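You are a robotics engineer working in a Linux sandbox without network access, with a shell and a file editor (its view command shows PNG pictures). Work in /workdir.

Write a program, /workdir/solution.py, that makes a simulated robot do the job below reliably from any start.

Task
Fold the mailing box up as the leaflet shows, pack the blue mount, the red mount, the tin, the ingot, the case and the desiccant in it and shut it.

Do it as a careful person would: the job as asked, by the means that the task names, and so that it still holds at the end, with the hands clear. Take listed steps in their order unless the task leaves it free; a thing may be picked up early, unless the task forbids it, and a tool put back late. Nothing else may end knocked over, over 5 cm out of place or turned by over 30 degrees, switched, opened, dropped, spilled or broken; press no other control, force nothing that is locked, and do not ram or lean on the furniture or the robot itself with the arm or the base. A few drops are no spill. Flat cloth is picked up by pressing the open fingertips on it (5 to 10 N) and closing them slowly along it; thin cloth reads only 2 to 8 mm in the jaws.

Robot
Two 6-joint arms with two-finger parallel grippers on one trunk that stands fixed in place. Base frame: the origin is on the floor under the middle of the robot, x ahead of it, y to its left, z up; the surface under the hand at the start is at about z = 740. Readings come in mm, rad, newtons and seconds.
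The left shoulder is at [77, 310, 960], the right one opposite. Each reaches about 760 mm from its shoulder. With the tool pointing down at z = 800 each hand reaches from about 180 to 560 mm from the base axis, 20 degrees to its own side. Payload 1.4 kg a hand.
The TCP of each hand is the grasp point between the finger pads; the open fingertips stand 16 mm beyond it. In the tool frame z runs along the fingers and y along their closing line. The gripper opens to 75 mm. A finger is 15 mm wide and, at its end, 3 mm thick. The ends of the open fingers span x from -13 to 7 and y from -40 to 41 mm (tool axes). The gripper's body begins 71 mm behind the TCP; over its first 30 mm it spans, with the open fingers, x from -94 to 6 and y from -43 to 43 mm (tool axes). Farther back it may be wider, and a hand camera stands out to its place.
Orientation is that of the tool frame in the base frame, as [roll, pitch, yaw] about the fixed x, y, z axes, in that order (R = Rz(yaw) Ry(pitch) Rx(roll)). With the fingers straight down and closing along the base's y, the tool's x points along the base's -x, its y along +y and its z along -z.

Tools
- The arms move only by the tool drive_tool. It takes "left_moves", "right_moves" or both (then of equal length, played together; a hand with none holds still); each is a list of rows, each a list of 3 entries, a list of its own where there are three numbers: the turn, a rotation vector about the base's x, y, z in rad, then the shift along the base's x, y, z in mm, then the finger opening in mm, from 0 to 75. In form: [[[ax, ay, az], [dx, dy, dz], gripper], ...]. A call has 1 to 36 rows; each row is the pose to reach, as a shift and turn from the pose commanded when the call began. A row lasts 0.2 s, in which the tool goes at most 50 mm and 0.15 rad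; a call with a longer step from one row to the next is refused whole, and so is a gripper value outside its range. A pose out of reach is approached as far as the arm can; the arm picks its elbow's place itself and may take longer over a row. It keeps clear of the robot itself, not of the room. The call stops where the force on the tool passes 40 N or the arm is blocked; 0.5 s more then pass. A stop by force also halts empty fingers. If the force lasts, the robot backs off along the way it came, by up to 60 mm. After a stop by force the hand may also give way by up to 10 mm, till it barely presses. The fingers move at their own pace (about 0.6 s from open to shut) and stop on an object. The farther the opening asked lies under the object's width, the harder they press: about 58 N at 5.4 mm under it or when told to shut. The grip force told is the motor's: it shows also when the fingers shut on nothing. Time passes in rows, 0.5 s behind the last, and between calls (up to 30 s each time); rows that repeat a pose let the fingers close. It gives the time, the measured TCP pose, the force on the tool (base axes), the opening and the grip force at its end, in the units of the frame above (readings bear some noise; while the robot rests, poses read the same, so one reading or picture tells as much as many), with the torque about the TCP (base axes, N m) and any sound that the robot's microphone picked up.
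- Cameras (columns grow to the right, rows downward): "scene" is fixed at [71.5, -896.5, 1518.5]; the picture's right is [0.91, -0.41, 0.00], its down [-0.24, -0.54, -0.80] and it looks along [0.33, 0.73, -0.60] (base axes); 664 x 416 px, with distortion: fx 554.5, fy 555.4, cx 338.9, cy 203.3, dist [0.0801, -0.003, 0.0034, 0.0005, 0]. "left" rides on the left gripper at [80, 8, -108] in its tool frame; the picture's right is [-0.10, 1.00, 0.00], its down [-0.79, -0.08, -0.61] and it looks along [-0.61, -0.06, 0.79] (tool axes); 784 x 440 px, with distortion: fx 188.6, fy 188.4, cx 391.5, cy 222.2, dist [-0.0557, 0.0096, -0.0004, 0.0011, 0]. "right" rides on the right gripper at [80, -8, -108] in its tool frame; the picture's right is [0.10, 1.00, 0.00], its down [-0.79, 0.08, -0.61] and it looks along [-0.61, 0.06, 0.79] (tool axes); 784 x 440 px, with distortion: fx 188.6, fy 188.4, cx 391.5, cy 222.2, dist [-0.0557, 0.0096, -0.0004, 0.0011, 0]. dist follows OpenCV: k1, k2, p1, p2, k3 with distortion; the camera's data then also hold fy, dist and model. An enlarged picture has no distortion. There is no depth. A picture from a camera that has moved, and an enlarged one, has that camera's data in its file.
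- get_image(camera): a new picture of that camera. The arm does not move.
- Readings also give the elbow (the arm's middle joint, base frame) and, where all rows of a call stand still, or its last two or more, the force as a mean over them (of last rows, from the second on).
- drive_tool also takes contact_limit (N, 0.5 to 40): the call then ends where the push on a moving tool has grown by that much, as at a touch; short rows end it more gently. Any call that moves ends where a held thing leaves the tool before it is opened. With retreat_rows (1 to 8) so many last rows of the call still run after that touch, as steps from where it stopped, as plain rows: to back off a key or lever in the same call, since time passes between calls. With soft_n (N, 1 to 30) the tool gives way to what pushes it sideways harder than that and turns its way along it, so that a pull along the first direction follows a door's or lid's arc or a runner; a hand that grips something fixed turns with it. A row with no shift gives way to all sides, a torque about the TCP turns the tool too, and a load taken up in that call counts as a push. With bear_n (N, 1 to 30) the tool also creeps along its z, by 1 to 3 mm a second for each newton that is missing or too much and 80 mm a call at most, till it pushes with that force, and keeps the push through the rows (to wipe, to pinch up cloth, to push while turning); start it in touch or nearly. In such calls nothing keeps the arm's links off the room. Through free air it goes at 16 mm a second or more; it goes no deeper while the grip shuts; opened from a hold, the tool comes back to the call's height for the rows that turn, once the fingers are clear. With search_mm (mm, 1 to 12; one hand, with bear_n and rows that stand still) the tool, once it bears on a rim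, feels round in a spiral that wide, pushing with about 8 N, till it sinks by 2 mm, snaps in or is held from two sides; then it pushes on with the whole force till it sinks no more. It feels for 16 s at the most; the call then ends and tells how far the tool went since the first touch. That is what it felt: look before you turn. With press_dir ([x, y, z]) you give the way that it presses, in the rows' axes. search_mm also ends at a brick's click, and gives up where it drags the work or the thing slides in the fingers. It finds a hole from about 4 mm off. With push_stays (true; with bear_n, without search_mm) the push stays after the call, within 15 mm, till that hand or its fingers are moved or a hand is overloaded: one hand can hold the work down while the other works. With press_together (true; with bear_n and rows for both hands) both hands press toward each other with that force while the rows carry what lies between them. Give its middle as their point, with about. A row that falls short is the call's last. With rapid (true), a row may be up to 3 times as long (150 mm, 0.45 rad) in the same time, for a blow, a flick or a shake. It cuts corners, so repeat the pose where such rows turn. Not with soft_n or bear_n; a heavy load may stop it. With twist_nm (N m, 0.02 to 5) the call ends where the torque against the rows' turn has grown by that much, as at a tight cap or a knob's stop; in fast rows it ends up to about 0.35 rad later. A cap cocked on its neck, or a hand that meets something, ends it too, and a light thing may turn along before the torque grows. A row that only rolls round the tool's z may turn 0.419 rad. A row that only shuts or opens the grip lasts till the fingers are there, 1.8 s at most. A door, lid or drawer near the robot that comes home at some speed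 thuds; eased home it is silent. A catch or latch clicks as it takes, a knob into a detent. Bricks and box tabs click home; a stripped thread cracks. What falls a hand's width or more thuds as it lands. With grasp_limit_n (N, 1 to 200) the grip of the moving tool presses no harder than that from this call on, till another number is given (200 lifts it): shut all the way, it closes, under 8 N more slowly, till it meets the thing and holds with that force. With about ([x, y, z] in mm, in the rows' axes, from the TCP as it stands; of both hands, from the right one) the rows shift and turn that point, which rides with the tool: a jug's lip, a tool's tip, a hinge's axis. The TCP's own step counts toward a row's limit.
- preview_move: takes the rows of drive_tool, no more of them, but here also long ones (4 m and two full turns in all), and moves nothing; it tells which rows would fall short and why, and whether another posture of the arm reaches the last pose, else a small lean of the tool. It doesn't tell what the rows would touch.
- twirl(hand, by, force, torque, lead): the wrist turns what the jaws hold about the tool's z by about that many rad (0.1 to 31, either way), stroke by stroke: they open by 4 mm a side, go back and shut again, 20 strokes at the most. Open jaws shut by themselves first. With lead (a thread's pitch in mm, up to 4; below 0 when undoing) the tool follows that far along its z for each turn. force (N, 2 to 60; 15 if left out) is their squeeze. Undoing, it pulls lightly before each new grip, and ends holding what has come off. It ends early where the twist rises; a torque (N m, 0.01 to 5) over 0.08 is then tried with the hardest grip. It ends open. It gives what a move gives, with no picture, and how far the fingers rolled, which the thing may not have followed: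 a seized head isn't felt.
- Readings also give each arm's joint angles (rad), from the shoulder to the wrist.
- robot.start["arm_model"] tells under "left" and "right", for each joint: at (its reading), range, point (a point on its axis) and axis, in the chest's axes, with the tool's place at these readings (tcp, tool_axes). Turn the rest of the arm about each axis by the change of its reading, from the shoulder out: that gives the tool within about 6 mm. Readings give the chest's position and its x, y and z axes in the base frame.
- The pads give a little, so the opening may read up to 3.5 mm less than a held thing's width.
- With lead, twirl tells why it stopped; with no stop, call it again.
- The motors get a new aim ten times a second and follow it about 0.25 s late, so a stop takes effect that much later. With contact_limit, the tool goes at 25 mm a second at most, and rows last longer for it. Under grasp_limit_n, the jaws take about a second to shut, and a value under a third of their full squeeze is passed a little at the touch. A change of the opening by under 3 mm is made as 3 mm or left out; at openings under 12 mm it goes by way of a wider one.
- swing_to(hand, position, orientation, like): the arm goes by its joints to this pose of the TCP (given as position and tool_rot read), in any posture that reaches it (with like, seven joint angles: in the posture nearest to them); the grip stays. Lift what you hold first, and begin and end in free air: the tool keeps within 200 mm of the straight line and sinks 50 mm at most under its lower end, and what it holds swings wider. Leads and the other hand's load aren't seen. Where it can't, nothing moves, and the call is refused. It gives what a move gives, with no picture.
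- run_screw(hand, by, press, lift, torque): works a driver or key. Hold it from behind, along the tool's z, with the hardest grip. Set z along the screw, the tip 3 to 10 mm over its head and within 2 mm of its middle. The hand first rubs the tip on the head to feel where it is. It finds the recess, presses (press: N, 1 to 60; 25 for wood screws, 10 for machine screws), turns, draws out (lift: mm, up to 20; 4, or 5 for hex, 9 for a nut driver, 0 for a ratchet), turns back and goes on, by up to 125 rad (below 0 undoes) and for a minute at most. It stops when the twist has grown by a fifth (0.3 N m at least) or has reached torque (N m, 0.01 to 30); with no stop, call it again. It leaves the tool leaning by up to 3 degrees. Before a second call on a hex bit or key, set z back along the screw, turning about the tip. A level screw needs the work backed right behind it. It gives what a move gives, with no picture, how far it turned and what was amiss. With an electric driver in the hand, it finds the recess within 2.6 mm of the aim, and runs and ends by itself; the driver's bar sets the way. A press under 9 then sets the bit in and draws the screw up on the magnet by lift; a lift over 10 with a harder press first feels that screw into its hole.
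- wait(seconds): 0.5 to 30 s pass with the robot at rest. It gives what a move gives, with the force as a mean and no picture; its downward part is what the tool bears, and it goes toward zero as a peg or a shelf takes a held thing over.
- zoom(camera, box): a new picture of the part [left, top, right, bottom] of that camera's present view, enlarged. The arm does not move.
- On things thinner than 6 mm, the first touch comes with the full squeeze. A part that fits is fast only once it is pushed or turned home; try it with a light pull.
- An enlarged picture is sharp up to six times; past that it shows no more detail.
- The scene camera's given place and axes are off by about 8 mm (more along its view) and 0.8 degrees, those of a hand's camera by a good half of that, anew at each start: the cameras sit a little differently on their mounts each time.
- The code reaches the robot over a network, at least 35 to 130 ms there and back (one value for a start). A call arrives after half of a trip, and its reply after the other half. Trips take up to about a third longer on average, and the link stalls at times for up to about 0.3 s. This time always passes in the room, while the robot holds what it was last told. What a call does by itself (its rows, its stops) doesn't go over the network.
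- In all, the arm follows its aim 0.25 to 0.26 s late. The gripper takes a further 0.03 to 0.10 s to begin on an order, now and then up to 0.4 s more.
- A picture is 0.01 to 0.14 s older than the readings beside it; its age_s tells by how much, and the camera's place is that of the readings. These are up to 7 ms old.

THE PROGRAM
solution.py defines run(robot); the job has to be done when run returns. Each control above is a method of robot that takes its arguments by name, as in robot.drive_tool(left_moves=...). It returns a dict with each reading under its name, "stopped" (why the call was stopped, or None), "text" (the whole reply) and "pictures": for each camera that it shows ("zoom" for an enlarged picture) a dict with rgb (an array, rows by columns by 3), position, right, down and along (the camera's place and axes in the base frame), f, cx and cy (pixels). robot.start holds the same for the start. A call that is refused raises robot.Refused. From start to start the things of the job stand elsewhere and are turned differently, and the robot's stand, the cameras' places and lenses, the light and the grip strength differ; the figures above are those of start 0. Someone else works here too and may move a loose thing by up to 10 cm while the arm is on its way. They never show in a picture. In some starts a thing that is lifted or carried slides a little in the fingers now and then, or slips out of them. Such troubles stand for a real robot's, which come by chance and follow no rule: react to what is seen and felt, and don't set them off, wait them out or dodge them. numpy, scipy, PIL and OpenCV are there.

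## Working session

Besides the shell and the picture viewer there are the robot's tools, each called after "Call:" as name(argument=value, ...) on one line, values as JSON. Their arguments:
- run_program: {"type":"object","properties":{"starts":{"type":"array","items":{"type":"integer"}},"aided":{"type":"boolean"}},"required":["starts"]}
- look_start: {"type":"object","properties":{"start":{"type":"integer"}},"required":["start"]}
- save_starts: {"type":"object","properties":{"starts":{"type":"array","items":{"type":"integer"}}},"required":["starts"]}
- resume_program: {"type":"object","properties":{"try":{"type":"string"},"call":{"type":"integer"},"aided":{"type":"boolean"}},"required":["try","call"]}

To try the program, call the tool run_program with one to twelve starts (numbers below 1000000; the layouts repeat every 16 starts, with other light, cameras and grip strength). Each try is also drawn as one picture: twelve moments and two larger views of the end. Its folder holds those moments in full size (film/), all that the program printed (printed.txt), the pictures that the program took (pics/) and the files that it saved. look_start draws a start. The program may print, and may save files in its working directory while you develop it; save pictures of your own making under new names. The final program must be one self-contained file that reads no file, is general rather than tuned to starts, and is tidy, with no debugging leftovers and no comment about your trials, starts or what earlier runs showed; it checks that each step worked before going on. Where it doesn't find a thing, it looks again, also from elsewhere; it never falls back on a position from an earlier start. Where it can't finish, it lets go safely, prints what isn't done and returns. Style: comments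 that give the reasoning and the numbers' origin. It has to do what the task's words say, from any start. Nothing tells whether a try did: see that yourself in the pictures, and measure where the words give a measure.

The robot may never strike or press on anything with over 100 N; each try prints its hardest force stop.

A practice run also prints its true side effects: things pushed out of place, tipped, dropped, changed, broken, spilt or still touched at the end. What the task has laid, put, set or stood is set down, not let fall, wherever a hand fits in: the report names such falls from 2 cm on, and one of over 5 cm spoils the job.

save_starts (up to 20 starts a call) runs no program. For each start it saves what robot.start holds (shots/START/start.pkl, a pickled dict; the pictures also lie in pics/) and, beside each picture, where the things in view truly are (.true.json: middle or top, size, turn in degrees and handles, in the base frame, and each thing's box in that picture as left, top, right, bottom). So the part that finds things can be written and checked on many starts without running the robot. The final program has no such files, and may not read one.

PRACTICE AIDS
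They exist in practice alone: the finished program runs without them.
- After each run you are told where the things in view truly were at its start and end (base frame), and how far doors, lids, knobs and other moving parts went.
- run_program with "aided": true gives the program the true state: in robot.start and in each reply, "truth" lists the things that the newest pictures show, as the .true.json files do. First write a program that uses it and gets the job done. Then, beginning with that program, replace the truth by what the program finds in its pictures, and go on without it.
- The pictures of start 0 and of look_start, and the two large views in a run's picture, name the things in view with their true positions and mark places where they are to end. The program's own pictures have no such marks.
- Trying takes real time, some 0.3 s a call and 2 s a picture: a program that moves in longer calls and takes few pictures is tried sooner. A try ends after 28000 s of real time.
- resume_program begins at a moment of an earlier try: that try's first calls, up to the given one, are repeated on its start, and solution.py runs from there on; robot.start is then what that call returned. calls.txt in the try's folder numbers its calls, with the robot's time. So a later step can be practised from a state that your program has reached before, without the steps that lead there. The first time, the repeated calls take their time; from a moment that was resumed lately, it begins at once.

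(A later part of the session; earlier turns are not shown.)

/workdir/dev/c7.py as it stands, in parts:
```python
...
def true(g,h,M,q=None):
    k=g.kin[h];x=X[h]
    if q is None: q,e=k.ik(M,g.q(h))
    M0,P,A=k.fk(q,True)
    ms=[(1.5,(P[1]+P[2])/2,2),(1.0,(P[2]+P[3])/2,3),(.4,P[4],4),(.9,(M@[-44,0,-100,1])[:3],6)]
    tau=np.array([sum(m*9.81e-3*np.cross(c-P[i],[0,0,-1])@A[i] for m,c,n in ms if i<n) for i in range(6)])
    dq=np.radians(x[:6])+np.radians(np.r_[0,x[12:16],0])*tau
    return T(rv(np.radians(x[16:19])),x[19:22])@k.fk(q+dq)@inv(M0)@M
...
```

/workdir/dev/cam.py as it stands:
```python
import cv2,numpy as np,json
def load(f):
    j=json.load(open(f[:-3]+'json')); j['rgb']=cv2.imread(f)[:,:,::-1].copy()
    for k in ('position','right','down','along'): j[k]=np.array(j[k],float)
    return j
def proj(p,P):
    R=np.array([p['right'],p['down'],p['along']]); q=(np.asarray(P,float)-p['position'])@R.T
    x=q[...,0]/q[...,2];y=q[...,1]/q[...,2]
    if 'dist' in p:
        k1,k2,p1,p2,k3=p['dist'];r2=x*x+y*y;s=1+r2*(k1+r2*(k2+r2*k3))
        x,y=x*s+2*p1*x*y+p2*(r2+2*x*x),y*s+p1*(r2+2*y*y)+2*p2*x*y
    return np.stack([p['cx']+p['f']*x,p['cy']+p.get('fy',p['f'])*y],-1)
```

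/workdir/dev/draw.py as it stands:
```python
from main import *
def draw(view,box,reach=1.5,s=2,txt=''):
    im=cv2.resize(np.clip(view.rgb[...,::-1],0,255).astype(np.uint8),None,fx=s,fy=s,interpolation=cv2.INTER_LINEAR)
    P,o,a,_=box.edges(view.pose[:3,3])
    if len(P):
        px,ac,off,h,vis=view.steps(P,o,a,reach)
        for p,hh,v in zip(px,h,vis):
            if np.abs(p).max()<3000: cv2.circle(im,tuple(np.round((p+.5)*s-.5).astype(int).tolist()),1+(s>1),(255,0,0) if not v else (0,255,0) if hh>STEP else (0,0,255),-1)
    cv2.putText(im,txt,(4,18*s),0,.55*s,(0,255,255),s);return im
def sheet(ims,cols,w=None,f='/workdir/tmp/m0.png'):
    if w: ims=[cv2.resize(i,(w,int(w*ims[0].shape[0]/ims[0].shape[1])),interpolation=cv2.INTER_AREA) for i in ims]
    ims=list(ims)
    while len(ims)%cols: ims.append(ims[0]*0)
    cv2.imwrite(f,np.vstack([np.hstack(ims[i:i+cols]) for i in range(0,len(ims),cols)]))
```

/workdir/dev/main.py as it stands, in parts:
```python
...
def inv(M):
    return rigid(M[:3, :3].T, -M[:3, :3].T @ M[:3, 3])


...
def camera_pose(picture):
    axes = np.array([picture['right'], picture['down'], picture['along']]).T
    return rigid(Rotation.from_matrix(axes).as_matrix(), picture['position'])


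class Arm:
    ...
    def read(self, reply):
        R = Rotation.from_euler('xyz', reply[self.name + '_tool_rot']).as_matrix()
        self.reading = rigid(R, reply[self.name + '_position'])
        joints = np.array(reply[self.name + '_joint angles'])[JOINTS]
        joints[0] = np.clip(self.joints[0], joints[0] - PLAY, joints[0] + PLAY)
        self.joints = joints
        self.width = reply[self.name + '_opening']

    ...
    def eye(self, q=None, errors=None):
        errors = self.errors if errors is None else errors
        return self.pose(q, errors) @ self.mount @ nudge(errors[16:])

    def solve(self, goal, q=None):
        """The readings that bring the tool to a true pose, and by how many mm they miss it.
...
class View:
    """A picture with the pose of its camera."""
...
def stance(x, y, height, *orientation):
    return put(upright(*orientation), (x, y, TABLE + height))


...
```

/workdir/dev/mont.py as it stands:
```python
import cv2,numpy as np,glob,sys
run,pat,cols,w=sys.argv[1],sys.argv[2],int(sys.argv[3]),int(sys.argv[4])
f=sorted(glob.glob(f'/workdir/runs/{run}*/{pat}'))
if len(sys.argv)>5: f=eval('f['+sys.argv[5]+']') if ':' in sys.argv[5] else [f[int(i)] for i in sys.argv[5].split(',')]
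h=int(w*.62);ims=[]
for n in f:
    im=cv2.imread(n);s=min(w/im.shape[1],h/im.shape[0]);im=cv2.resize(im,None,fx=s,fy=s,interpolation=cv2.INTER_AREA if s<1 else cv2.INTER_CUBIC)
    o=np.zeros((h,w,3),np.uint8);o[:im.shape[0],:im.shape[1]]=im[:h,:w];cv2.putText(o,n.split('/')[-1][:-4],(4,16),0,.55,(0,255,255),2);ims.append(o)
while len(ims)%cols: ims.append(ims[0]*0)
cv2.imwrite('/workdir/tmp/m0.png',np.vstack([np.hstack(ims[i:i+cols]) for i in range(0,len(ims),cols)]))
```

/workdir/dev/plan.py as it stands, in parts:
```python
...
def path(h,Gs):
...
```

```bash
cd /workdir && cat dev/prim.py dev/steps.py dev/box.py dev/plan.py
```

```text
from rig import *
from box import *
from c7 import true,KP,jac,ori
from cam import proj
rad=np.radians
def app(M,P): return np.asarray(P,float)@M[:3,:3].T+M[:3,3]
TIP=np.array([-1,0,16.])
def put(R,p,pt=TIP): return T(R,p)@T(p=-np.asarray(pt,float))
class G(Rig):
    def __init__(s,robot,frm=None):
        super().__init__(robot,frm)
        if not frm:
            s.st['sc']={k:v for k,v in robot.start['pictures']['scene'].items() if k!='rgb'};s.st['ang']={};s.setB()
    @property
    def B(s): return s.st['B']
    def setB(s):
        t=s.truth['mailing box'];s.st['B']=T(rod([0,0,1],rad(t['yaw'])),[*t['centre'][:2],740])@T(p=[0,-86.6*(1-np.sqrt(1-min(1,max(0,t['centre'][2]-741.5)/86.6)**2)),0]);s.keep()
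    def real(s,h): return true(s,h,s.at(h),s.q(h))
    def aim(s,h,Gw,F=None,pt=TIP,q=None):
        k=s.kin[h];M=Gw;q=s.q(h) if q is None else q
        for _ in range(3):
            q,e=k.ik(M,q);M=M@inv(true(s,h,M,q))@Gw
        if e>1: s.say('UNREACH',h,app(inv(s.B)@Gw,TIP),round(e),np.degrees(q))
        if F is not None: M=k.fk(q+jac(k,q,pt).T@F/KP)@inv(k.fk(q))@M
        return M
    def mv(s,h,P,F=None,pt=TIP,o=None,**kw):
        """P: pose(s) in the box frame, F in the box frame"""
        P=P if isinstance(P,list) else [P]
        Fs=F if isinstance(F,list) and np.ndim(F)==2 else [F]*len(P)
        W=[s.aim(h,s.B@p,None if f is None else s.B[:3,:3]@np.asarray(f,float),pt) for p,f in zip(P,Fs)]
        return s.go(**{h:W,'g'+h[0]:o},**kw)
    def inbox(s,h): return inv(s.B)@s.real(h)
    def rep(s,h,pt=TIP,*a): s.say('    tip',h,app(s.inbox(h),pt),'o',s.r[h+'_opening'],'grip',s.r[h+'_grip_force'],*a)
    def wait(s,t): return s.call('wait',seconds=t)
    def look(s,p=(0,0,20),w=90,tag=''):
        c=proj(s.st['sc'],app(s.B,p));c=np.clip(c,[w,w*.62],[663-w,415-w*.62]);s.zoom('scene',[c[0]-w,c[1]-w*.62,c[0]+w,c[1]+w*.62])
        old=dict(s.st['ang']);now={n:s.now[t]['now'] for n,t in TRUE.items() if t in s.now};s.st['ang'].update(now);s.keep()
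        b=s.truth['mailing box'];s.say('   ',tag,{k:v for k,v in now.items() if abs(v-old.get(k,0))>1},[int(c) for c in b['centre']],b['yaw'])
def edge(name):
    _,p,e,_=PAN[name];e=np.array([*e,0.]);return np.array([*p,0.]),e,np.abs(np.cross(e,Z))
def leanR(name,phi,flip,sl=0): return (frame(name,{name:90+phi})@pinch(name,0,0,sl,flip))[:3,:3]
def fork(g,h,name,flip,along,top,P=24,sq=10,lean=4,L=48.5,gap=5,th=0,hold=10):
    """one cycle; th: the angle the panel has now"""
    p,e,t=edge(name);R0=leanR(name,-lean,flip);sg=np.sign(R0[:,1]@e)
    inner=lambda o:TIP+[0,-sg*o/2,0]
    piv=p+t*along+e*(L*np.cos(rad(th))+gap-75)+[0,0,3];o=75
    g.mv(h,put(R0,piv+[0,0,25+L*np.sin(rad(th))],inner(o)),o=o)
    g.mv(h,put(R0,piv,inner(o)),F=[0,0,-2],pt=inner(o),mm=12)
    g.mv(h,put(R0,piv,inner(o)),F=[0,0,-P],pt=inner(o),mm=10,rad=.03);g.rep(h,inner(o),app(g.inbox(h),inner(-o)))
    w=99
    for k in range(5):
        w0=w;r=g.go(**{h:g.cmd[h],'g'+h[0]:0},hold=8 if k==0 else 0,grasp_limit_n=sq);w=r[h+'_opening'];g.rep(h,inner(w),app(g.inbox(h),inner(-w)))
        if w0-w<1: break
    piv=piv+e*(75-w)/2
    r=g.mv(h,[put(leanR(name,f,flip),piv,inner(w)) for f in np.linspace(-lean,top,5)[1:]],F=[0,0,-P],pt=inner(w),hold=hold,rad=.08);w=r[h+'_opening'];g.rep(h,inner(w),app(g.inbox(h),inner(-w)))
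    g.look(p+e*24,60,f'{top}')
    g.mv(h,put(leanR(name,top,flip),piv,inner(w)),F=[0,0,-3],pt=inner(w),o=75,hold=2,grasp_limit_n=200)
    g.mv(h,put(leanR(name,top/2,flip),piv+[0,0,50],inner(w)));g.look(p+e*24,60,'released');g.setB()
def vpinch(g,h,name,flip,along,th,L=48.5,sl=0):
    p,e,t=edge(name);R=leanR(name,0,flip,sl);c=L*np.cos(rad(th));o=c+16;at=lambda u,z:put(R,p+t*along+e*u+[0,0,z])
    g.mv(h,at(c/2,L*np.sin(rad(th))+20),o=o)
    g.mv(h,at(c/2,3),F=[0,0,-2],mm=12);g.rep(h)
    s0=L*np.sin(rad(th))-1.5
    ws=[c,c*.75,c*.5,c*.3];ths=[np.arctan2(s0,w) for w in ws]
    W=[at(L*np.cos(a)-w/2,L*np.sin(a)+1.5-s0-1) for a,w in zip(ths,ws)];zz=W[-1][2,3]
    last=at(8,L*np.sin(ths[-1])+1.5-s0+2)
    g.mv(h,W+[last,last,last],o=[o]+ws+[0,0],hold=3);g.rep(h);g.look(p,60,'pinched')
def Bof(x,y,yaw=0): return T(rod([0,0,1],rad(yaw)),[x,y,740])
def carry(g,h,P,B):
    """P: the pinch in the box frame"""
    B0=g.B;g.go(**{h:[g.aim(h,lerp(B0,B,t)@P) for t in (.25,.5,.75,1)]},mm=15,rad=.06);g.st['B']=B;g.keep()
def lean(g,h,name,flip,along,top,wait=6,before=None,after=None,sl=0,up=75):
    p,e,t=edge(name);r=app(g.inbox(h),TIP)[2]-1.5
    at=lambda a,r=r:frame(name,{name:a})@pinch(name,along,r,sl,flip)
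    if before is not None: carry(g,h,at(90),before)
    g.mv(h,[at(a) for a in np.linspace(90,top,5)],F=[0,0,-2],rad=.08);g.wait(wait);g.rep(h);g.look(p,60,'leaned')
    rest=(top-13)/1.5
    g.mv(h,[at(a) for a in np.linspace(top,rest,5)[1:]],F=[0,0,-1],rad=.1)
    if after is not None: carry(g,h,at(rest),after)
    g.mv(h,at(rest),o=25,hold=1);g.mv(h,at(rest,up));g.look(p,60,'released');g.setB()
def hold(g,h,u,v,R,P=8,o=0,up=70,z=3):
    g.mv(h,put(R,[u,v,z+up]),o=o);g.mv(h,put(R,[u,v,z+12]));g.mv(h,put(R,[u,v,z]),F=[0,0,-2],mm=8);g.mv(h,put(R,[u,v,z]),F=[0,0,-P],mm=10);g.rep(h)
    g.st['hold']=(h,u,v,R,z);g.keep()
def unhold(g,up=70):
    h,u,v,R,z=g.st['hold'];g.mv(h,put(R,[u,v,z]),F=[0,0,-1]);g.mv(h,put(R,[u,v,z+up]))
def ear(g,h,sd,m,top,a0=20,wait=5):
    n=f'{sd} {m} ear';su=1 if sd=='far' else -1;flip=1 if m=='front' else -1
    s=min(86,g.st['ang'][sd+' side']+5)
    at=lambda a,dz=0:T(p=[0,0,dz])@frame(n,{sd+' side':s,n:a})@pinch(n,su*5,42,su*90,flip)
    pre=T(p=(at(0)-at(a0))[:3,3]*.7)
    g.mv(h,pre@at(a0,70),o=36);g.mv(h,pre@at(a0),mm=20);g.rep(h)
    g.mv(h,at(a0),o=0,hold=3);g.rep(h);g.look(edge(n)[0]*[.8,1,0],60,'pinched')
    g.mv(h,[at(a) for a in np.linspace(a0,top,9)[1:]],rad=.14);g.wait(wait);g.look(edge(n)[0]*[.8,1,0],60,'turned')
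    rest=(top-13)/1.5
    g.mv(h,[at(a) for a in np.linspace(top,rest,4)[1:]],rad=.14)
    g.mv(h,at(rest),o=20,hold=1);g.mv(h,at(rest,70));g.look(edge(n)[0]*[.8,1,0],60,'released');g.setB()
def tiltT(sv,a):
    R=rod([1,0,0],rad(-sv*a));p=np.array([0,sv*86.6,1.5]);return T(R,p-R@p)
def grab(g,h,n,along,out,slant,flip,o=30,a=None):
    a=min(90,g.st['ang'][n]+4) if a is None else a
    at=lambda d=0:frame(n,{n:a})@pinch(n,along,out+d,slant,flip)
    g.mv(h,at(60),o=o);g.mv(h,at(),mm=20);g.mv(h,at(),o=0,hold=3);g.rep(h);return at
def tilt(g,h,at,sv,top,wait=4,back=0):
    g.mv(h,[tiltT(sv,a)@at() for a in np.linspace(0,top,7)],F=[0,0,-2],rad=.08);g.wait(wait);g.rep(h);g.look((0,sv*60,60),110,'tilted')
    g.mv(h,[tiltT(sv,a)@at() for a in np.linspace(top,back,5)[1:]],rad=.1)
from prim import *
def park(g,h):
    s=1 if h=='left' else -1
    M=g.real(h);up=M.copy();up[2,3]=max(M[2,3],900)
    g.go(**{h:[g.aim(h,up),T(ori(180),[330,s*330,950])]})
def relean(g,n,along,out,slant,flip,top,before=None,after=None,wait=6,h='left'):
    p=edge(n)[0];a0=min(90,g.st['ang'][n]+4);grab(g,h,n,along,out,slant,flip)
    at=lambda a,d=0:frame(n,{n:a})@pinch(n,along,out+d,slant,flip)
    if before is not None: carry(g,h,at(a0),before)
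    g.mv(h,[at(a) for a in np.linspace(a0,top,5)],F=[0,0,-2],rad=.08);g.wait(wait);g.rep(h);g.look(p,60,'leaned')
    rest=(top-13)/1.5
    g.mv(h,[at(a) for a in np.linspace(top,rest,5)[1:]],F=[0,0,-1],rad=.1)
    if after is not None: carry(g,h,at(rest),after)
    g.mv(h,at(rest),o=25,hold=1);g.mv(h,at(rest,60));g.look(p,60,'released');g.setB()
def front_ears(g):
    for sd,u,R in (('near',60,ori(180,45,-85)),('far',-60,ori(155,45,-100))):
        hold(g,'right',u,-165,R);ear(g,'left',sd,'front',147);unhold(g)
def front_tilt(g):
    h='left';at=grab(g,h,'near side',-35,22,32,1);carry(g,h,at(),Bof(400,170));tilt(g,h,at,-1,55);carry(g,h,at(),Bof(400,135))
    g.mv(h,at(),o=25,hold=1);g.mv(h,at(60));g.look((0,-60,20),110,'released');g.setB()
def prefold(g,h='right',flip=1,sl=-14):
    at=lambda w,f,d=0:frame('inner wall',{'front wall':w,'inner wall':f})@pinch('inner wall',0,18+d,sl,flip)
    L=lambda tag:g.look((0,-110,30),70,tag)
    if at(24,20)[0,0]>0: flip=-flip
    g.mv(h,at(24,20,70),o=32);g.mv(h,at(24,20),mm=20);g.mv(h,at(24,20),o=0,hold=3);g.rep(h)
    g.mv(h,[at(w,f) for w,f in ((12,40),(3,60),(0,85),(0,108))],F=[[0,0,-2],[0,0,-4],[0,0,-5],[0,0,-5]],rad=.1);g.wait(4);L('folded')
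    g.mv(h,[at(25,70),at(50,52)],rad=.1);g.wait(3);L('raised')
    g.mv(h,at(26,60));g.mv(h,at(26,60),o=24,hold=1);g.mv(h,at(26,60,50));L('released')
def rollover(g,h='right'):
    L=lambda tag:g.look((0,-90,40),70,tag)
    S=rod([0,1,0],rad(-8));trail=lambda o:TIP+[0,-o/2,0]
    def P(v,z,l,o): return put(S@ori(180,l,-90),[0,v,z],trail(o))
    g.mv(h,T(p=[0,-70,40])@g.inbox(h),o=42);g.mv(h,[P(-215,70,48,42),P(-205,12,48,42)])
    W=((-160,15,48,42,1,0),(-120,27,48,42,1.5,0),(-93,36,45,42,1.5,-1),(-91,36,25,42,0,-2))
    g.mv(h,[P(*w[:4]) for w in W],F=[[0,*w[4:]] for w in W],mm=8,rad=.05);L('over')
def front_roll(g,h='right'):
    L=lambda tag:g.look((0,-90,50),70,tag)
    S=rod([0,1,0],rad(-8));lead=lambda o:TIP+[0,o/2,0]
    def P(v,z,l,o): return put(S@ori(180,l,-90),[0,v,z],lead(o))
    g.mv(h,[P(-215,90,30,4),P(-205,25,30,4)],o=4)
    W=((-160,28,30,4,1,0),(-135,50,25,20,2,0),(-105,68,15,36,3,0),(-92,73,8,36,3,0))
    g.mv(h,[P(*w[:4]) for w in W],F=[[0,*w[4:]] for w in W],o=[w[3] for w in W],pt=lead(36),mm=10,rad=.05);g.rep(h,lead(36));L('up')
    for ph,F,r in ((15,6,26),(30,7,27),(50,7,28),(70,7,30),(90,7,33)):
        c,s=np.cos(rad(ph)),np.sin(rad(ph));o=36
        g.mv(h,P(-86.6+r*s-4*c,49.6+r*c+1.5*s,5,o),F=[0,F*c,-F*s],pt=lead(o),mm=6,hold=2);g.rep(h,lead(o));L((ph,F))
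    for v,z,o,fv,fz in ((-55,50,38,-2.5,-7),(-54,45,38,-2,-11),(-55,38,35,-1,-14),(-58,28,31,0,-14),(-62,18,27,0,-10)):
        g.mv(h,P(v,z,0,o),F=[0,fv,fz],pt=lead(o),o=[o],mm=6,rad=.05,hold=2);g.rep(h,lead(o),app(g.inbox(h),lead(-o)));L((v,z,o))
        if app(g.inbox(h),lead(o))[2]<15: break
    g.mv(h,put(S@ori(180),[0,-83,6]),o=[8],F=[0,0,-6],mm=3,hold=3);g.rep(h);L('shut')
    g.go(gr=25,hold=3);g.mv(h,put(S@ori(180),[0,-83,80]))
    unhold(g,120);R=ori(270,8,-130)
    g.mv(h,put(R,[0,-83,80]),o=50);g.mv(h,put(R,[0,-82,60]))
    for F in (3,10,20): g.mv(h,put(R,[0,-82,52]),F=[0,0,-F],mm=8,hold=2)
    g.mv(h,put(R,[0,-82,52]),F=[0,0,-2]);g.mv(h,put(R,[0,-82,90]));L('off')
FW=put(rod([0,1,0],rad(-8))@ori(180),[0,-83.3,22])
def grip_front(g,h='right'):
    g.mv(h,T(p=[0,0,60])@FW,o=35);g.mv(h,FW,mm=20);g.mv(h,FW,o=0,hold=3);g.mv(h,FW,F=[0,0,-5]);g.rep(h)
def free_front(g,h='right'):
    g.mv(h,FW);g.mv(h,FW,o=35,hold=2);g.mv(h,T(p=[0,0,60])@FW)
def stopper(g,h='right'):
    R=ori(270,45,-95);g.mv(h,put(R,[0,-125,70]),o=70);g.mv(h,put(R,[0,-115,18]));g.mv(h,put(R,[0,-94.5,18]),mm=8);g.rep(h)
def unstop(g,h='right'):
    R=ori(270,45,-95);g.mv(h,[put(R,[0,-120,25]),put(ori(230,20,-90),[-20,-300,140])])
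def back_tilt(g,h='left'):
    g.mv(h,put(ori(150),[50,50,130]));at=grab(g,h,'far side',45,24,-24,-1);tilt(g,h,at,1,84,back=47)
    g.mv(h,tiltT(1,47)@at(),o=25,hold=1);g.mv(h,tiltT(1,47)@at(60));g.look((0,100,60),130,'released');g.setB()
def raise_flat(g,n,flip,along,L,h='left',sl=0):
    for k in range(4):
        th=g.st['ang'].get(n,0)
        if th>=22: break
        fork(g,h,n,flip,along,30,L=L,th=max(th,0))
    vpinch(g,h,n,flip,along,g.st['ang'][n],L,sl)
def Lof(x,y,yaw=0): return Bof(x,y,yaw)@T(p=[0,-215,0])
def lidlean(g,h,name,flip,along,top,wait=6,before=None,after=None,sl=0,back=27):
    p,e,t=edge(name);r=app(g.inbox(h),TIP)[2]-1.5
    at=lambda a,r=r,b=0:frame(name,{name:a,'back wall':b})@pinch(name,along,r,sl,flip)
    if before is not None: carry(g,h,at(90),before)
    g.mv(h,[at(a) for a in np.linspace(90,top,5)],F=[0,0,-2],rad=.08);g.wait(wait);g.rep(h);g.look(p,60,'leaned')
    rest=(top-13)/1.5
    g.mv(h,[at(a) for a in np.linspace(top,rest,5)[1:]],F=[0,0,-1],rad=.1)
    if after is not None: carry(g,h,at(rest),after)
    g.mv(h,[at(rest,b=b) for b in np.linspace(0,back,4)],rad=.08)
    g.mv(h,at(rest,b=back),o=25,hold=1);g.mv(h,at(rest,70,back));g.look(p,130,'released');g.setB()
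SIZE={'blue mount':(40,40,18),'red mount':(40,40,18),'tin':(48,48,20),'ingot':(50,28,17),'case':(56,36,19),'desiccant':(38,38,22)}
def hand_at(h,p,az):
    """tool with x toward az (world), leaning toward its base as far as the reach asks"""
    b=np.array([60,300 if h=='left' else -300]);d=b-p[:2];l=np.clip((np.linalg.norm(d)-440)/5.5,0,45)
    return T(ori(az,l,np.degrees(np.arctan2(d[1],d[0]))),p)
def pack1(g,n,u,v,h='right'):
    t=g.truth[n];c=np.array(t['centre'],float);c[2]=740+20;L,W,Hh=SIZE[n]
    b=np.degrees(np.arctan2(-300-c[1],60-c[0]))%360
    az=b if L==W else b+(t['yaw']-b+90)%180-90
    M=hand_at(h,c,az);M=M@T(p=[0,0,0]);up=T(p=[0,0,100])
    g.go(**{h:g.aim(h,up@M)},gr=min(75,W+24));g.go(**{h:g.aim(h,M)},mm=20);g.go(gr=0,hold=4,grasp_limit_n=25);g.rep(h)
    g.go(**{h:g.aim(h,up@M)},mm=25)
    d=app(g.B,[u,v,23]);yaw=np.degrees(np.arctan2(g.B[1,0],g.B[0,0]))
    want=yaw+(270 if abs(az-b)>45 else 180)
    N=T(rod([0,0,1],rad((np.degrees(np.arctan2(-300-d[1],60-d[0]))-b))),d)@T(M[:3,:3]) if L!=W else hand_at(h,d,np.degrees(np.arctan2(-300-d[1],60-d[0])))
    g.go(**{h:g.aim(h,up@N)});g.go(**{h:g.aim(h,N)},mm=15);g.go(gr=W+10,hold=3);g.go(**{h:g.aim(h,up@N)},mm=25);g.look((0,0,20),130,n)
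def lidang(A): return {'back wall':min(A,90),'lid':max(0,A-90)}
def lidpush(A,o=60,back=14,bw=90,dn=0):
    a={'back wall':min(A,bw),'lid':max(0,A-bw)};p=app(frame('lid',a),[0,297.6-back,dn])
    l=np.interp(A,[30,90,120,180],[35,20,15,0])
    return put(rod([0,1,0],rad(-15))@ori(180,l,90),p,TIP+[0,o/2,0])
def lidpress(A,o=0,back=40):
    return put(rod([0,1,0],rad(-15))@ori(180,30,90),app(frame('lid',lidang(A)),[0,297.6-back,0]),TIP+[0,o/2,0])
def flapat(al,ga,r=26,o=26,lean=62,bw=88):
    F=frame('flap',{'back wall':bw,'lid':180-al-bw,'flap':ga});pt=TIP+[0,o/2+3,0]
    return put(ori(180,lean,-90),app(F,[0,297.6+r,0]),pt),F[:3,2],pt
def servo(g,n=1,gain=1,mm=6,**W):
    for _ in range(n):
        C={}
        for h,P in W.items():
            M=g.aim(h,g.B@P);A=g.at(h);C[h]=lerp(A,M,gain)@inv(A)@g.cmd[h]
        g.go(**C,mm=mm,rad=.05)
def flapat(al,ga,r=26,o=56,lean=30,bw=87):
    F=frame('flap',{'back wall':bw,'lid':180-al-bw,'flap':ga});pt=TIP+[0,-o/2,0]
    return put(rod([0,1,0],rad(-8))@ori(180,lean,-90),app(F,[0,297.6+r,0]),pt),F[:3,2],pt
from kin import *
Z=np.array([0,0,1.])
def _m(P,su=1,sv=1): return [(su*u,sv*v) for u,v in P]
def _sym(P): return P+_m(P,-1)[::-1]
PAN={'base':(None,None,None,_sym([(96.5,-86.6),(96.5,86.6)]))}
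for n,su in (('near',-1),('far',1)):
    PAN[n+' side']=('base',(su*96.5,0),(su,0),_m([(96.5,-83.3),(145,-83.3),(145,83.3),(96.5,83.3)],su))
    for m,sv in (('front',-1),('back',1)):
        PAN[f'{n} {m} ear']=(n+' side',(su*121,sv*83.3),(0,sv),_m([(99.5,83.3),(143,83.3),(143,119),(134,140),(99.5,140)],su,sv))
PAN['front wall']=('base',(0,-86.6),(0,-1),_sym([(97.5,-86.6),(97.5,-134.7)]))
PAN['wall top']=('front wall',(0,-134.7),(0,-1),_sym([(93,-134.7),(93,-141.3)]))
PAN['inner wall']=('wall top',(0,-141.3),(0,-1),_sym([(93,-141.3),(90.5,-184),(70,-184),(69,-187),(37,-187),(36,-184)]))
PAN['back wall']=('base',(0,86.6),(0,1),_sym([(97.5,86.6),(97.5,134.3)]))
PAN['lid']=('back wall',(0,134.3),(0,1),_sym([(92.5,134.3),(92.5,297.6)]))
for n,su in (('near',-1),('far',1)):
    PAN[n+' wing']=('lid',(su*92.5,215),(su,0),_m([(92.5,139),(95,139),(104.5,146),(121,164),(133,184),(133,275),(92.5,290)],su))
PAN['flap']=('lid',(0,297.6),(0,1),_sym([(87.5,297.6),(76,337)]))
TRUE={n:n.replace('near','left').replace('far','right').replace('wing','lid wing').replace('flap','lid flap') for n in PAN if n!='base'}
def frame(name,ang):
    par,p,e,_=PAN[name]
    if par is None: return np.eye(4)
    R=rod(np.cross([*e,0],Z),np.radians(ang.get(name,0)));p=np.array([*p,1.5])
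    return frame(par,ang)@T(R,p-R@p)
def pinch(name,along,out,slant,flip):
    """tool pose (flat coordinates) with the tip `out` from the hinge, `along` it; slant about the panel's normal"""
    _,p,e,_=PAN[name];e=np.array([*e,0.]);t=np.abs(np.cross(e,Z))
    d=-(e*np.cos(np.radians(slant))+t*np.sin(np.radians(slant)))
    return T(tool(d,flip*np.cross(Z,d)),np.array([*p,1.5])+t*along+e*out)@T(p=[1,0,-16])
from rig import *
from scipy.spatial import cKDTree
S7=pickle.load(open('/workdir/shots/7/start.pkl','rb'));K={h:Kin(S7['arm_model'][h]) for h in H}
def boxpts(a,b,st=8):
    return np.stack(np.meshgrid(*[np.linspace(a[i],b[i],max(2,int((b[i]-a[i])/st)+1)) for i in range(3)]),-1).reshape(-1,3)
_c={}
def hand(o):
    if o in _c: return _c[o]
    f=[]
    for z in np.linspace(16,-71,14):
        w=np.interp(-z,[-16,-3,3,15,30,50,71],[3,6,8,12,18,26,28]);xl=np.interp(-z,[-16,5,35,62,71],[-7,-22,-45,-88,-88])
        for sg in (1,-1): f.append(boxpts([xl,0,z],[6,w,z])*[1,sg,1]+[0,sg*o/2,0])
    f+=[boxpts([-96,-44,-95],[8,44,-71],12),boxpts([72,-21,-135],[100,21,-100],12),boxpts([-20,-8,-125],[72,8,-112],12)]
    f.append(np.array([[-44+30*np.cos(a),30*np.sin(a),z] for a in np.linspace(0,6.28,14) for z in np.linspace(-95,-200,9)]))
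    _c[o]=np.vstack(f);return _c[o]
def app(M,P): return P@M[:3,:3].T+M[:3,3]
def arm(h,M,q=None):
    if q is None:
        b=np.array([60,300 if h=='left' else -300]);q=np.array([-np.arctan2(M[1,3]-b[1],M[0,3]-b[0]),.8,1.3,1.,1.57,0])
    q,e=K[h].ik(M,q,60);_,Q,A=K[h].fk(q,True)
    L=lambda a,b,n,r:np.c_[a+np.linspace(0,1,n)[:,None]*(b-a),np.full(n,r)]
    w=app(M,np.array([-44,0,-166.]))
    S=np.vstack([L(Q[1],Q[2],8,45),L(Q[2],Q[3],12,53),L(Q[3]-A[3]*30,Q[3]+A[3]*30,3,42),L(w-A[4]*30,w+A[4]*30,3,52)])
    mg=np.minimum(q-K[h].lim[:,0],K[h].lim[:,1]-q).min()
    return dict(q=q,e=e,S=S,M=M,mg=np.degrees(mg))
def clear(a,b,oa=0,ob=0):
    A,B=a['S'],b['S'];d=(np.linalg.norm(A[:,None,:3]-B[None,:,:3],axis=2)-A[:,None,3]-B[None,:,3]).min()
    ha,hb=cKDTree(app(a['M'],hand(oa))),cKDTree(app(b['M'],hand(ob)))
    d=min(d,(ha.query(B[:,:3])[0]-B[:,3]).min()+5,(hb.query(A[:,:3])[0]-A[:,3]).min()+5)
    return d,ha.query(hb.data)[0].min()-4
def ori(az,lean=0,lean_az=0):
    a=np.radians(az);l=np.radians(lean_az)
    return rod([-np.sin(l),np.cos(l),0],np.radians(lean))@tool([0,0,-1],[np.cos(a),np.sin(a),0])
def place(B,p,R,pt=(-1,0,16)): return B@T(R,p)@T(p=-np.array(pt,float))
from box import *
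import cv2
def pdist(P,name,M):
    L=app(inv(M),P);poly=np.array(PAN[name][3],float);a=poly;b=np.roll(poly,-1,0);d=b-a
    w=L[:,None,:2]-a;t=np.clip((w*d).sum(2)/(d*d).sum(1),0,1);e=np.linalg.norm(w-t[...,None]*d,axis=2).min(1)
    cr=(((a[:,1]>L[:,None,1])!=(b[:,1]>L[:,None,1]))&(L[:,None,0]<d[:,0]*(L[:,None,1]-a[:,1])/(d[:,1]+1e-9)+a[:,0])).sum(1)%2
    return np.hypot(np.where(cr,0,e),L[:,2]-1.5)-1.5
def room(a,o,B,ang,skip=(),far=False):
    P=hand(o)
    if far: P=P[P[:,2]<-20]
    P=app(a['M'],P);c={n:pdist(P,n,B@frame(n,ang)).min() for n in PAN if n not in skip}
    c['table']=min(P[:,2].min()-740,(a['S'][:,2]-a['S'][:,3]).min()-740)
    k=min(c,key=c.get);return c[k],k
def Bof(x,y,yaw=0): return T(rod([0,0,1],np.radians(yaw)),[x,y,740])
def path(h,Gs):
    q=None;out=[]
    for G in Gs:
        a=arm(h,G,q)
        if q is None and a['e']>1:
            for j6 in (-1.5,1.5):
                b=np.array([60,300 if h=='left' else -300]);a2=arm(h,G,np.array([-np.arctan2(G[1,3]-b[1],G[0,3]-b[0]),.8,1.3,1.,1.57,j6]))
                if a2['e']<a['e']: a=a2
        out.append(a);q=a['q']
        if a['e']>1: return None
    return out
def wristx(a): return min(app(a['M'],np.array([-44,0,-166.]))[0],app(a['M'],np.array([-44,0,-240.]))[0]+10,app(a['M'],np.array([88,0,-118.]))[0]+25)
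```

```bash
cd /workdir && for r in runs/061*; do echo == $r; grep -v '\]     ' $r/log.txt | cut -c1-420; ls $r | head -20; done
```

```text
== runs/061_start1
[0 0s] STEP gauge cpu 0
[26 43s] FIT left [3.5 2.2 1.9 2.3 3.1 1.1 1.8 2.  3.9 4.3 3.7 6.1] [  0.    0.2   0.6  -1.7  -1.1  -2.5   0.    0.    0.4   1.    0.1  -1.2  -0.   -0.    0.   -1.   -0.1   0.4   0.3  -3.6  -3.6 -11.1] [365.9 143.1  48.2]
[49 79s] FIT right [4.5 2.2 3.4 4.9 2.5 4.2 3.4 1.8 2.1 2.8 2.9] [-0.6 -0.1 -0.2  3.3 -1.1  0.4  0.   0.1  0.4  0.7 -0.1 -1.  -0.  14.4 -0.5 -5.7  0.1  0.  -0.  -1.6  3.3  8.7] [365.9 143.1  48.2]
[49 79s] ROOM 145.0 571.0 -208.0 0
[51 82s] LOOK look:842<gauge True [367.  144.4  48.3] moved [1.1 1.4 0.1] err [ 5.  -0.6  0.3] ev [201. 201.] {} 0.0s
[51 82s] STEP clear_way cpu 5
[60 98s] FAILED Failed("a pose is out of the right arm's reach") run:77 clear_way:1163 g:53 survey:1016 view:820 swing:330
calls.txt
ck_clear_way_51_81.8.pkl
ck_gauge_0_0.0.pkl
film
film.png
log.txt
looks
pics
printed.txt
solution.py
== runs/061_start14
[0 0s] STEP gauge cpu 0
[26 41s] FIT left [5.5 2.5 1.  3.5 2.9 1.3 1.3 3.  2.  2.9 3.8 2.9] [-0.   0.   0.3  0.1  1.  -1.   0.  -0.   0.7  0.7 -0.4 -1.3  0.   0.  -0.  -4.4 -0.4  0.1  0.1  3.6 -1.   4.4] [495.  235.2 -30.5]
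[49 75s] FIT right [3.2 2.7 1.4 1.8 1.4 1.4 1.5 3.7 0.9 2.9 1.5] [ 0.3  0.5 -0.5 -1.5  0.6 -2.1  0.   0.1  0.4  0.5 -0.3 -0.9  0.  -4.8  5.7  0.7  0.2 -0.2 -0.1 -2.1 -1.4 -0.7] [495.  235.2 -30.5]
[49 75s] ROOM 292.0 763.0 -208.0 0
[51 79s] LOOK look:842<gauge True [494.5 238.2 -30.3] moved [-0.4  3.   0.2] err [-1.5  3.2  0.7] ev [198. 198.] {} 0.0s
[51 79s] STEP clear_way cpu 5
[64 100s] SURVEY ('blue', array([1., 2.])) ('red ', array([3., 4.])) ('tin', array([3., 4.])) ('ingo', array([3., 4.]), -2) ('case', array([0., 3.]), 1) ('desi', array([3., 3.]))
[64 100s] FAILED Failed("a pose is out of the right arm's reach") run:77 clear_way:1177 g:53 transfer:1098 swing:330
calls.txt
ck_clear_way_51_78.9.pkl
ck_gauge_0_0.0.pkl
film
film.png
log.txt
looks
pics
printed.txt
solution.py
== runs/061_start6
[0 0s] STEP gauge cpu 0
[26 42s] FIT left [5.3 4.9 2.2 2.7 3.9 3.7 2.5 5.8 4.7 1.4 2.2 3.1] [-0.  -0.2 -0.1 -0.2 -0.2  1.7  0.   0.1  0.6  0.6 -0.2 -0.6  0.  -0.   0.  -1.8 -0.3  0.  -0.2 -1.9  3.6  2.4] [340.1 239.4 -33.2]
[49 77s] FIT right [2.4 1.1 1.4 2.1 2.1 4.4 2.  1.5 2.2 1.3] [ -0.8   0.2  -0.4  -4.4  -2.4   5.    0.1   0.1   0.4   0.6  -0.3  -1.1  -0.  -20.3  -5.7   2.2   0.3   0.   -0.1   2.   -0.7  -1.5] [340.1 239.4 -33.2]
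[49 77s] ROOM 193.0 598.0 -190.0 0
[51 79s] LOOK look:842<gauge True [341.3 240.8 -33.3] moved [ 1.2  1.3 -0.1] err [-0.7 -2.2 -0.3] ev [234. 234.] {} 0.0s
[51 79s] STEP clear_way cpu 5
[60 94s] FAILED Failed("a pose is out of the right arm's reach") run:77 clear_way:1163 g:53 survey:1016 view:820 swing:330
calls.txt
ck_clear_way_51_79.0.pkl
ck_gauge_0_0.0.pkl
film
film.png
log.txt
looks
pics
printed.txt
solution.py
== runs/061_start8
[0 0s] STEP gauge cpu 0
[26 42s] FIT left [4.4 2.2 1.9 4.8 5.1 4.1 2.8 4.5 3.8 2.1 4.8 3.8] [-0.  -0.6  0.7  3.7  1.1  1.4  0.  -0.   0.6  1.  -0.  -0.6  0.   0.  -0.  -5.8  0.2 -0.  -0.4 -0.6  2.8  5. ] [425.8 259.    5.8]
[49 79s] FIT right [4.9 3.  1.6 1.5 1.8 2.1 3.3 1.9 3.6 2.2 0.6] [  0.    0.4  -0.2  -1.8   0.3  -1.    0.    0.    0.4   0.7  -0.1  -1.2  -0.  -25.7   4.9  -0.3   0.3   0.5   0.1   2.6   1.9  -1.3] [425.8 259.    5.8]
[49 79s] ROOM 226.0 616.0 -208.0 0
[51 81s] LOOK look:842<gauge True [426.8 260.    6.3] moved [1.  1.  0.5] err [-15.2   0.    0.3] ev [208. 208.] {} 0.0s
[51 81s] STEP clear_way cpu 5
[64 100s] SURVEY ('blue', array([-16.,   3.])) ('red ', array([-16.,   2.])) ('tin', array([-16.,   4.])) ('ingo', array([-16.,   1.]), 1) ('case', array([-16.,   2.]), -1) ('desi', array([-17.,   3.]))
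[67 106s] SPY True [('red ', array([-15.,   3.]))]
[77 118s] TRANSFER red mount True [ 319. -153.  740.]
[77 118s] FAILED Failed("a pose is out of the right arm's reach") run:77 clear_way:1177 g:53 transfer:1098 swing:330
calls.txt
ck_clear_way_51_80.9.pkl
ck_gauge_0_0.0.pkl
film
film.png
log.txt
looks
pics
printed.txt
solution.py
```

View /workdir/start0/pics/000_scene.png

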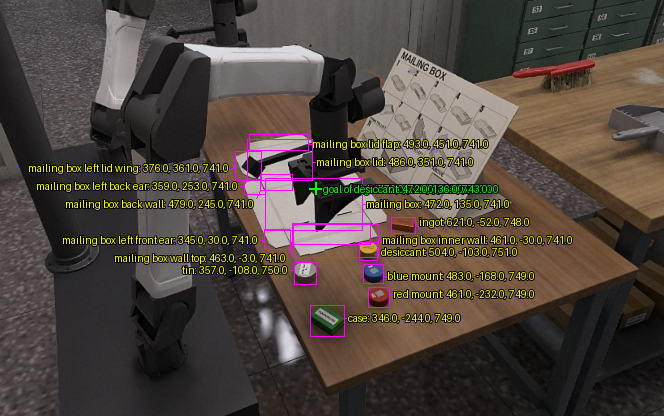

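```bash
cd /workdir && ls runs/061_start1/pics | tail -12; python3 dev/mont.py 061_start1 'pics/*right.png' 3 520 -8:; python3 - <<'E'
import json,glob
for k in (1,6):
    t={}
    for f in glob.glob(f'/workdir/shots/{k}/pics/*.true.json')+glob.glob(f'/workdir/shots/{k}/*.true.json'):
        d=json.load(open(f))
        for x in (d if isinstance(d,list) else d.get('things',[])):
            t[x['name']]=x
    print(k,[(n,x['centre']) for n,x in t.items() if 'mailing' not in n and 'centre' in x])
E
```

```text
064_left.json
064_left.png
068_right.json
068_right.png
070_right.json
070_right.png
073_right.json
073_right.png
075_right.json
075_right.png
076_zoom.json
076_zoom.png
1 [('blue mount', [217.0, -164.0, 749.0]), ('red mount', [294.0, -301.0, 749.0]), ('tin', [303.0, -103.0, 750.0]), ('ingot', [486.0, -218.0, 748.0]), ('case', [384.0, -219.0, 749.0]), ('desiccant', [413.0, -160.0, 751.0])]
6 [('blue mount', [241.0, -19.0, 749.0]), ('red mount', [312.0, -42.0, 749.0]), ('tin', [237.0, -99.0, 750.0]), ('ingot', [394.0, 32.0, 748.0]), ('case', [579.0, -141.0, 749.0]), ('desiccant', [353.0, -104.0, 751.0])]
```

View /workdir/tmp/m0.png

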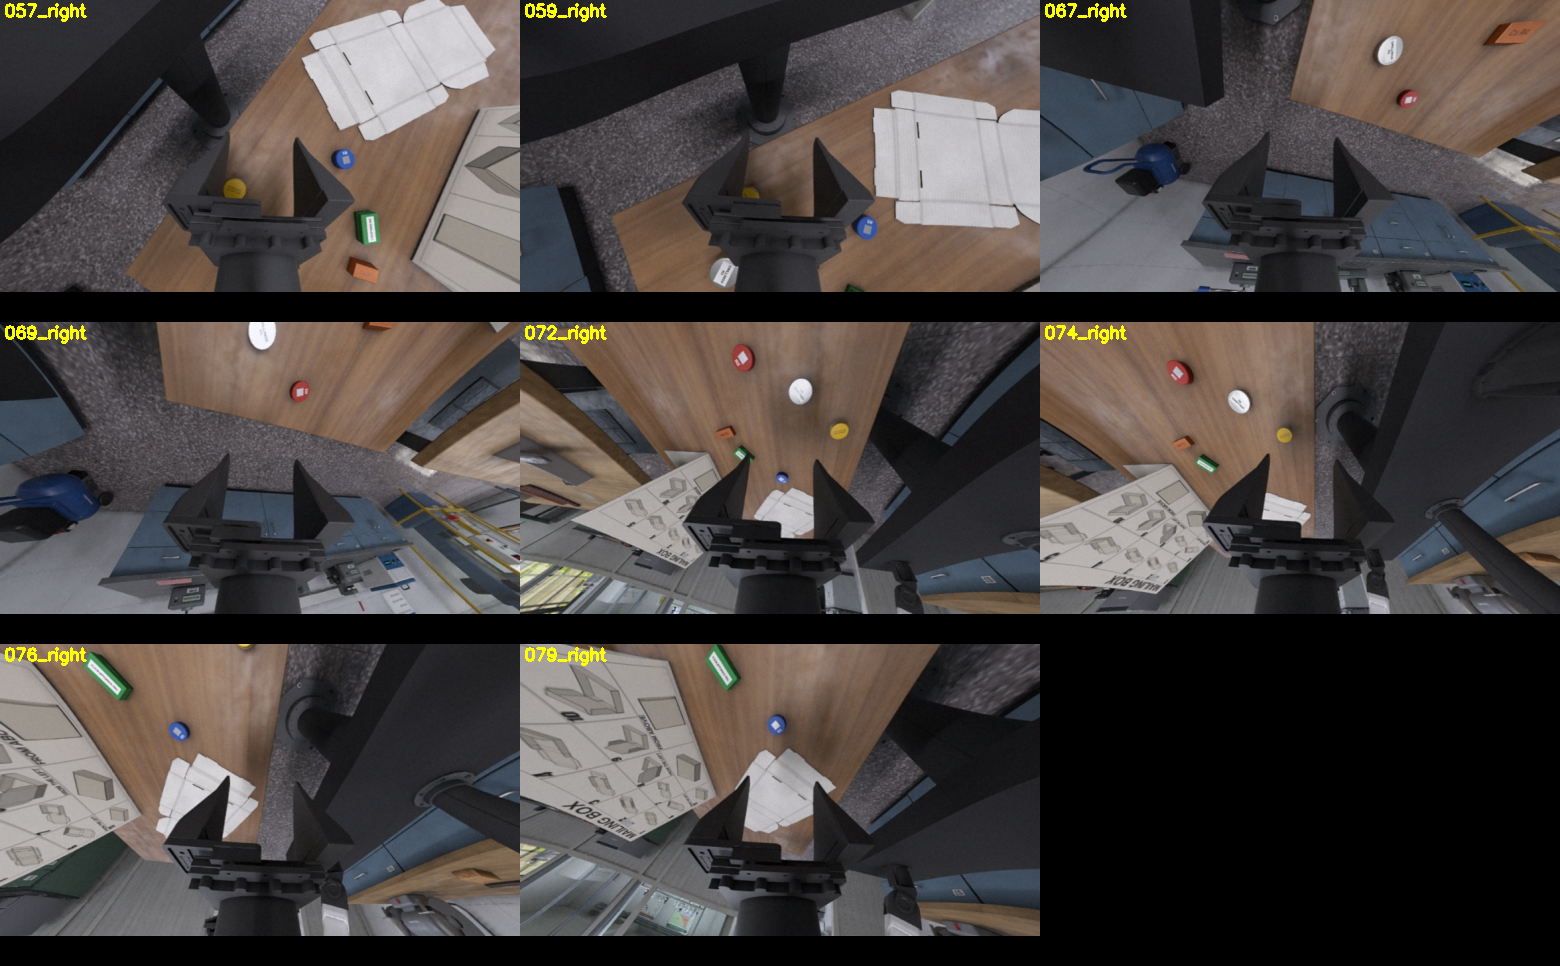

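```bash
cd /workdir && df -h /workdir | tail -1; du -sh runs; sed -i "s#{run}\*/{pat}#{run}/{pat}#" dev/mont.py && cat > dev/off.py <<'E'
import sys,glob,pickle,json
sys.path.insert(0,'/workdir/dev')
import main
from main import *
from draw import *
np.set_printoptions(precision=1,suppress=True,linewidth=200)
def ck(run,name): return pickle.load(open(sorted(glob.glob(f'/workdir/runs/{run}/ck_{name}*.pkl'))[-1],'rb'))
def pic(f):
    p=json.load(open(f[:-4]+'.json'));p['rgb']=cv2.imread(f)[...,::-1];return p
def view_of(arm,f):
    p=pic(f);M=camera_pose(p)@inv(arm.mount);e=arm.errors;arm.errors=0*e;q,m=arm.solve(M);arm.errors=e
    return View(p,arm.eye(q))
E
cat > tmp/t1.py <<'E'
exec(open('/workdir/dev/off.py').read())
ims=[]
for run in ('061_start1','061_start6'):
    job=ck(run,'clear_way')[0]
    fs=sorted(glob.glob(f'/workdir/runs/{run}/pics/*right.png'))[-4:]
    print(fs)
    print(open(f'/workdir/runs/{run}/calls.txt').read()[-900:])
    break
E
python3 tmp/t1.py
```

```text
/dev/vda        252G  2.6G   79G   4% /
1.1G	runs
['/workdir/runs/061_start1/pics/068_right.png', '/workdir/runs/061_start1/pics/070_right.png', '/workdir/runs/061_start1/pics/073_right.png', '/workdir/runs/061_start1/pics/075_right.png']
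e
18 30.8 s drive_tool
19 30.9 s get_image
20 34.6 s drive_tool
21 34.7 s get_image
22 36.5 s drive_tool
23 36.6 s get_image
24 39.5 s drive_tool
25 39.6 s get_image
26 43.1 s drive_tool
27 46.8 s drive_tool
28 46.9 s get_image
29 49.6 s drive_tool
30 49.8 s get_image
31 52.1 s drive_tool
32 52.2 s get_image
33 56.2 s drive_tool
34 56.4 s get_image
35 58.5 s drive_tool
36 58.7 s get_image
37 62.1 s drive_tool
38 62.2 s get_image
39 65.2 s drive_tool
40 65.3 s get_image
41 68.3 s drive_tool
42 68.5 s get_image
43 70.7 s drive_tool
44 70.8 s get_image
45 74.2 s drive_tool
46 74.4 s get_image
47 76.2 s drive_tool
48 76.3 s get_image
49 78.8 s drive_tool
50 81.8 s drive_tool
51 81.9 s get_image
52 84.5 s drive_tool
53 88.7 s drive_tool
54 88.9 s get_image
55 90.5 s drive_tool
56 90.7 s get_image
57 96.0 s drive_tool
58 96.1 s get_image
59 97.8 s drive_tool
60 97.9 s get_image
61 98.1 s zoom
```

```bash
cd /workdir && cat > tmp/t1.py <<'E'
exec(open('/workdir/dev/off.py').read())
for run in ('061_start1','061_start6','061_start8','061_start14'):
    job=ck(run,'clear_way')[0];a=job.right
    print(run,a.points[0],job.left.points[0],np.degrees(a.low),np.degrees(a.high))
    for p in SURVEY:
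        q,m=a.solve(stance(*p));print(p,np.degrees(q),round(m,1))
E
python3 tmp/t1.py
```

```text
061_start1 [  60.  -300.   919.1] [ 60.  300.  919.1] [-148.  -88.    2.  -88.    2. -118.] [173. 118. 175.  88. 178. 118.]
(320, -400, 190, 100, 0, 0) [-28.5   5.1 106.1  65.7  91.5  50.6] 0.0
(470, -400, 190, 100, 10, 180) [-20.2  26.1  79.9  61.3  87.8  59. ] 0.0
(470, -220, 190, 260, 10, 190) [ 17.9  24.1  82.4  60.2  91.9 -63.1] 0.0
(320, -220, 190, 260, 0, 0) [ 26.2   3.2 108.1  65.6  90.5 -54.8] 0.0
(320, -20, 190, 270, 0, 0) [  7.2  41.5 131.9  87.1   2.9 117.1] 214.2
(460, -20, 190, 270, 15, 215) [  6.9  52.   97.3  87.1   2.9 117.1] 212.6
061_start6 [  60.  -300.   919.1] [ 60.  300.  919.1] [-148.  -88.    2.  -88.    2. -118.] [173. 118. 175.  88. 178. 118.]
(320, -400, 190, 100, 0, 0) [-24.5  10.9 101.4  72.5  92.5  49.7] 0.0
(470, -400, 190, 100, 10, 180) [-17.8  33.   70.9  71.   89.2  56.7] 0.0
(470, -220, 190, 260, 10, 190) [ 17.4  31.7  72.3  70.2  92.9 -68.4] 0.0
(320, -220, 190, 260, 0, 0) [ 24.4   9.9 102.2  72.4  91.6 -61.4] 0.0
(320, -20, 190, 270, 0, 0) [  8.7  42.7 124.6  87.1   2.9 117.1] 220.4
(460, -20, 190, 270, 15, 215) [  7.6  54.7  90.4  87.1   2.9 117.1] 219.4
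061_start8 [  60.  -300.   919.1] [ 60.  300.  919.1] [-148.  -88.    2.  -88.    2. -118.] [173. 118. 175.  88. 178. 118.]
(320, -400, 190, 100, 0, 0) [-26.5  13.1  98.2  70.9  90.1  54.6] 0.0
(470, -400, 190, 100, 10, 180) [-19.6  35.7  66.4  70.4  86.6  61.7] 0.0
(470, -220, 190, 260, 10, 190) [ 15.   32.8  70.7  68.5  90.1 -63.9] 0.0
(320, -220, 190, 260, 0, 0) [ 21.6  10.4 101.4  70.4  89.1 -57.4] 0.0
(320, -20, 190, 270, 0, 0) [ 47.7  36.1  64.5  81.1  88.7 -41.3] 0.0
(460, -20, 190, 270, 15, 215) [ 36.7  48.2  44.5  73.9  89.3 -52.1] 0.0
061_start14 [  60.  -300.   919.1] [ 60.  300.  919.1] [-148.  -88.    2.  -88.    2. -118.] [173. 118. 175.  88. 178. 118.]
(320, -400, 190, 100, 0, 0) [-28.8   8.9 103.4  69.6  89.5  53.7] 0.0
(470, -400, 190, 100, 10, 180) [-21.1  30.4  74.8  67.1  85.9  61.7] 0.0
(470, -220, 190, 260, 10, 190) [ 15.3  27.3  78.9  65.3  89.8 -62.2] 0.0
(320, -220, 190, 260, 0, 0) [ 22.5   5.8 106.7  69.2  88.8 -55. ] 0.0
(320, -20, 190, 270, 0, 0) [ 49.5  31.8  71.1  78.3  88.5 -38. ] 0.0
(460, -20, 190, 270, 15, 215) [ 37.8  41.5  55.9  68.7  89.4 -49.6] 0.0
```

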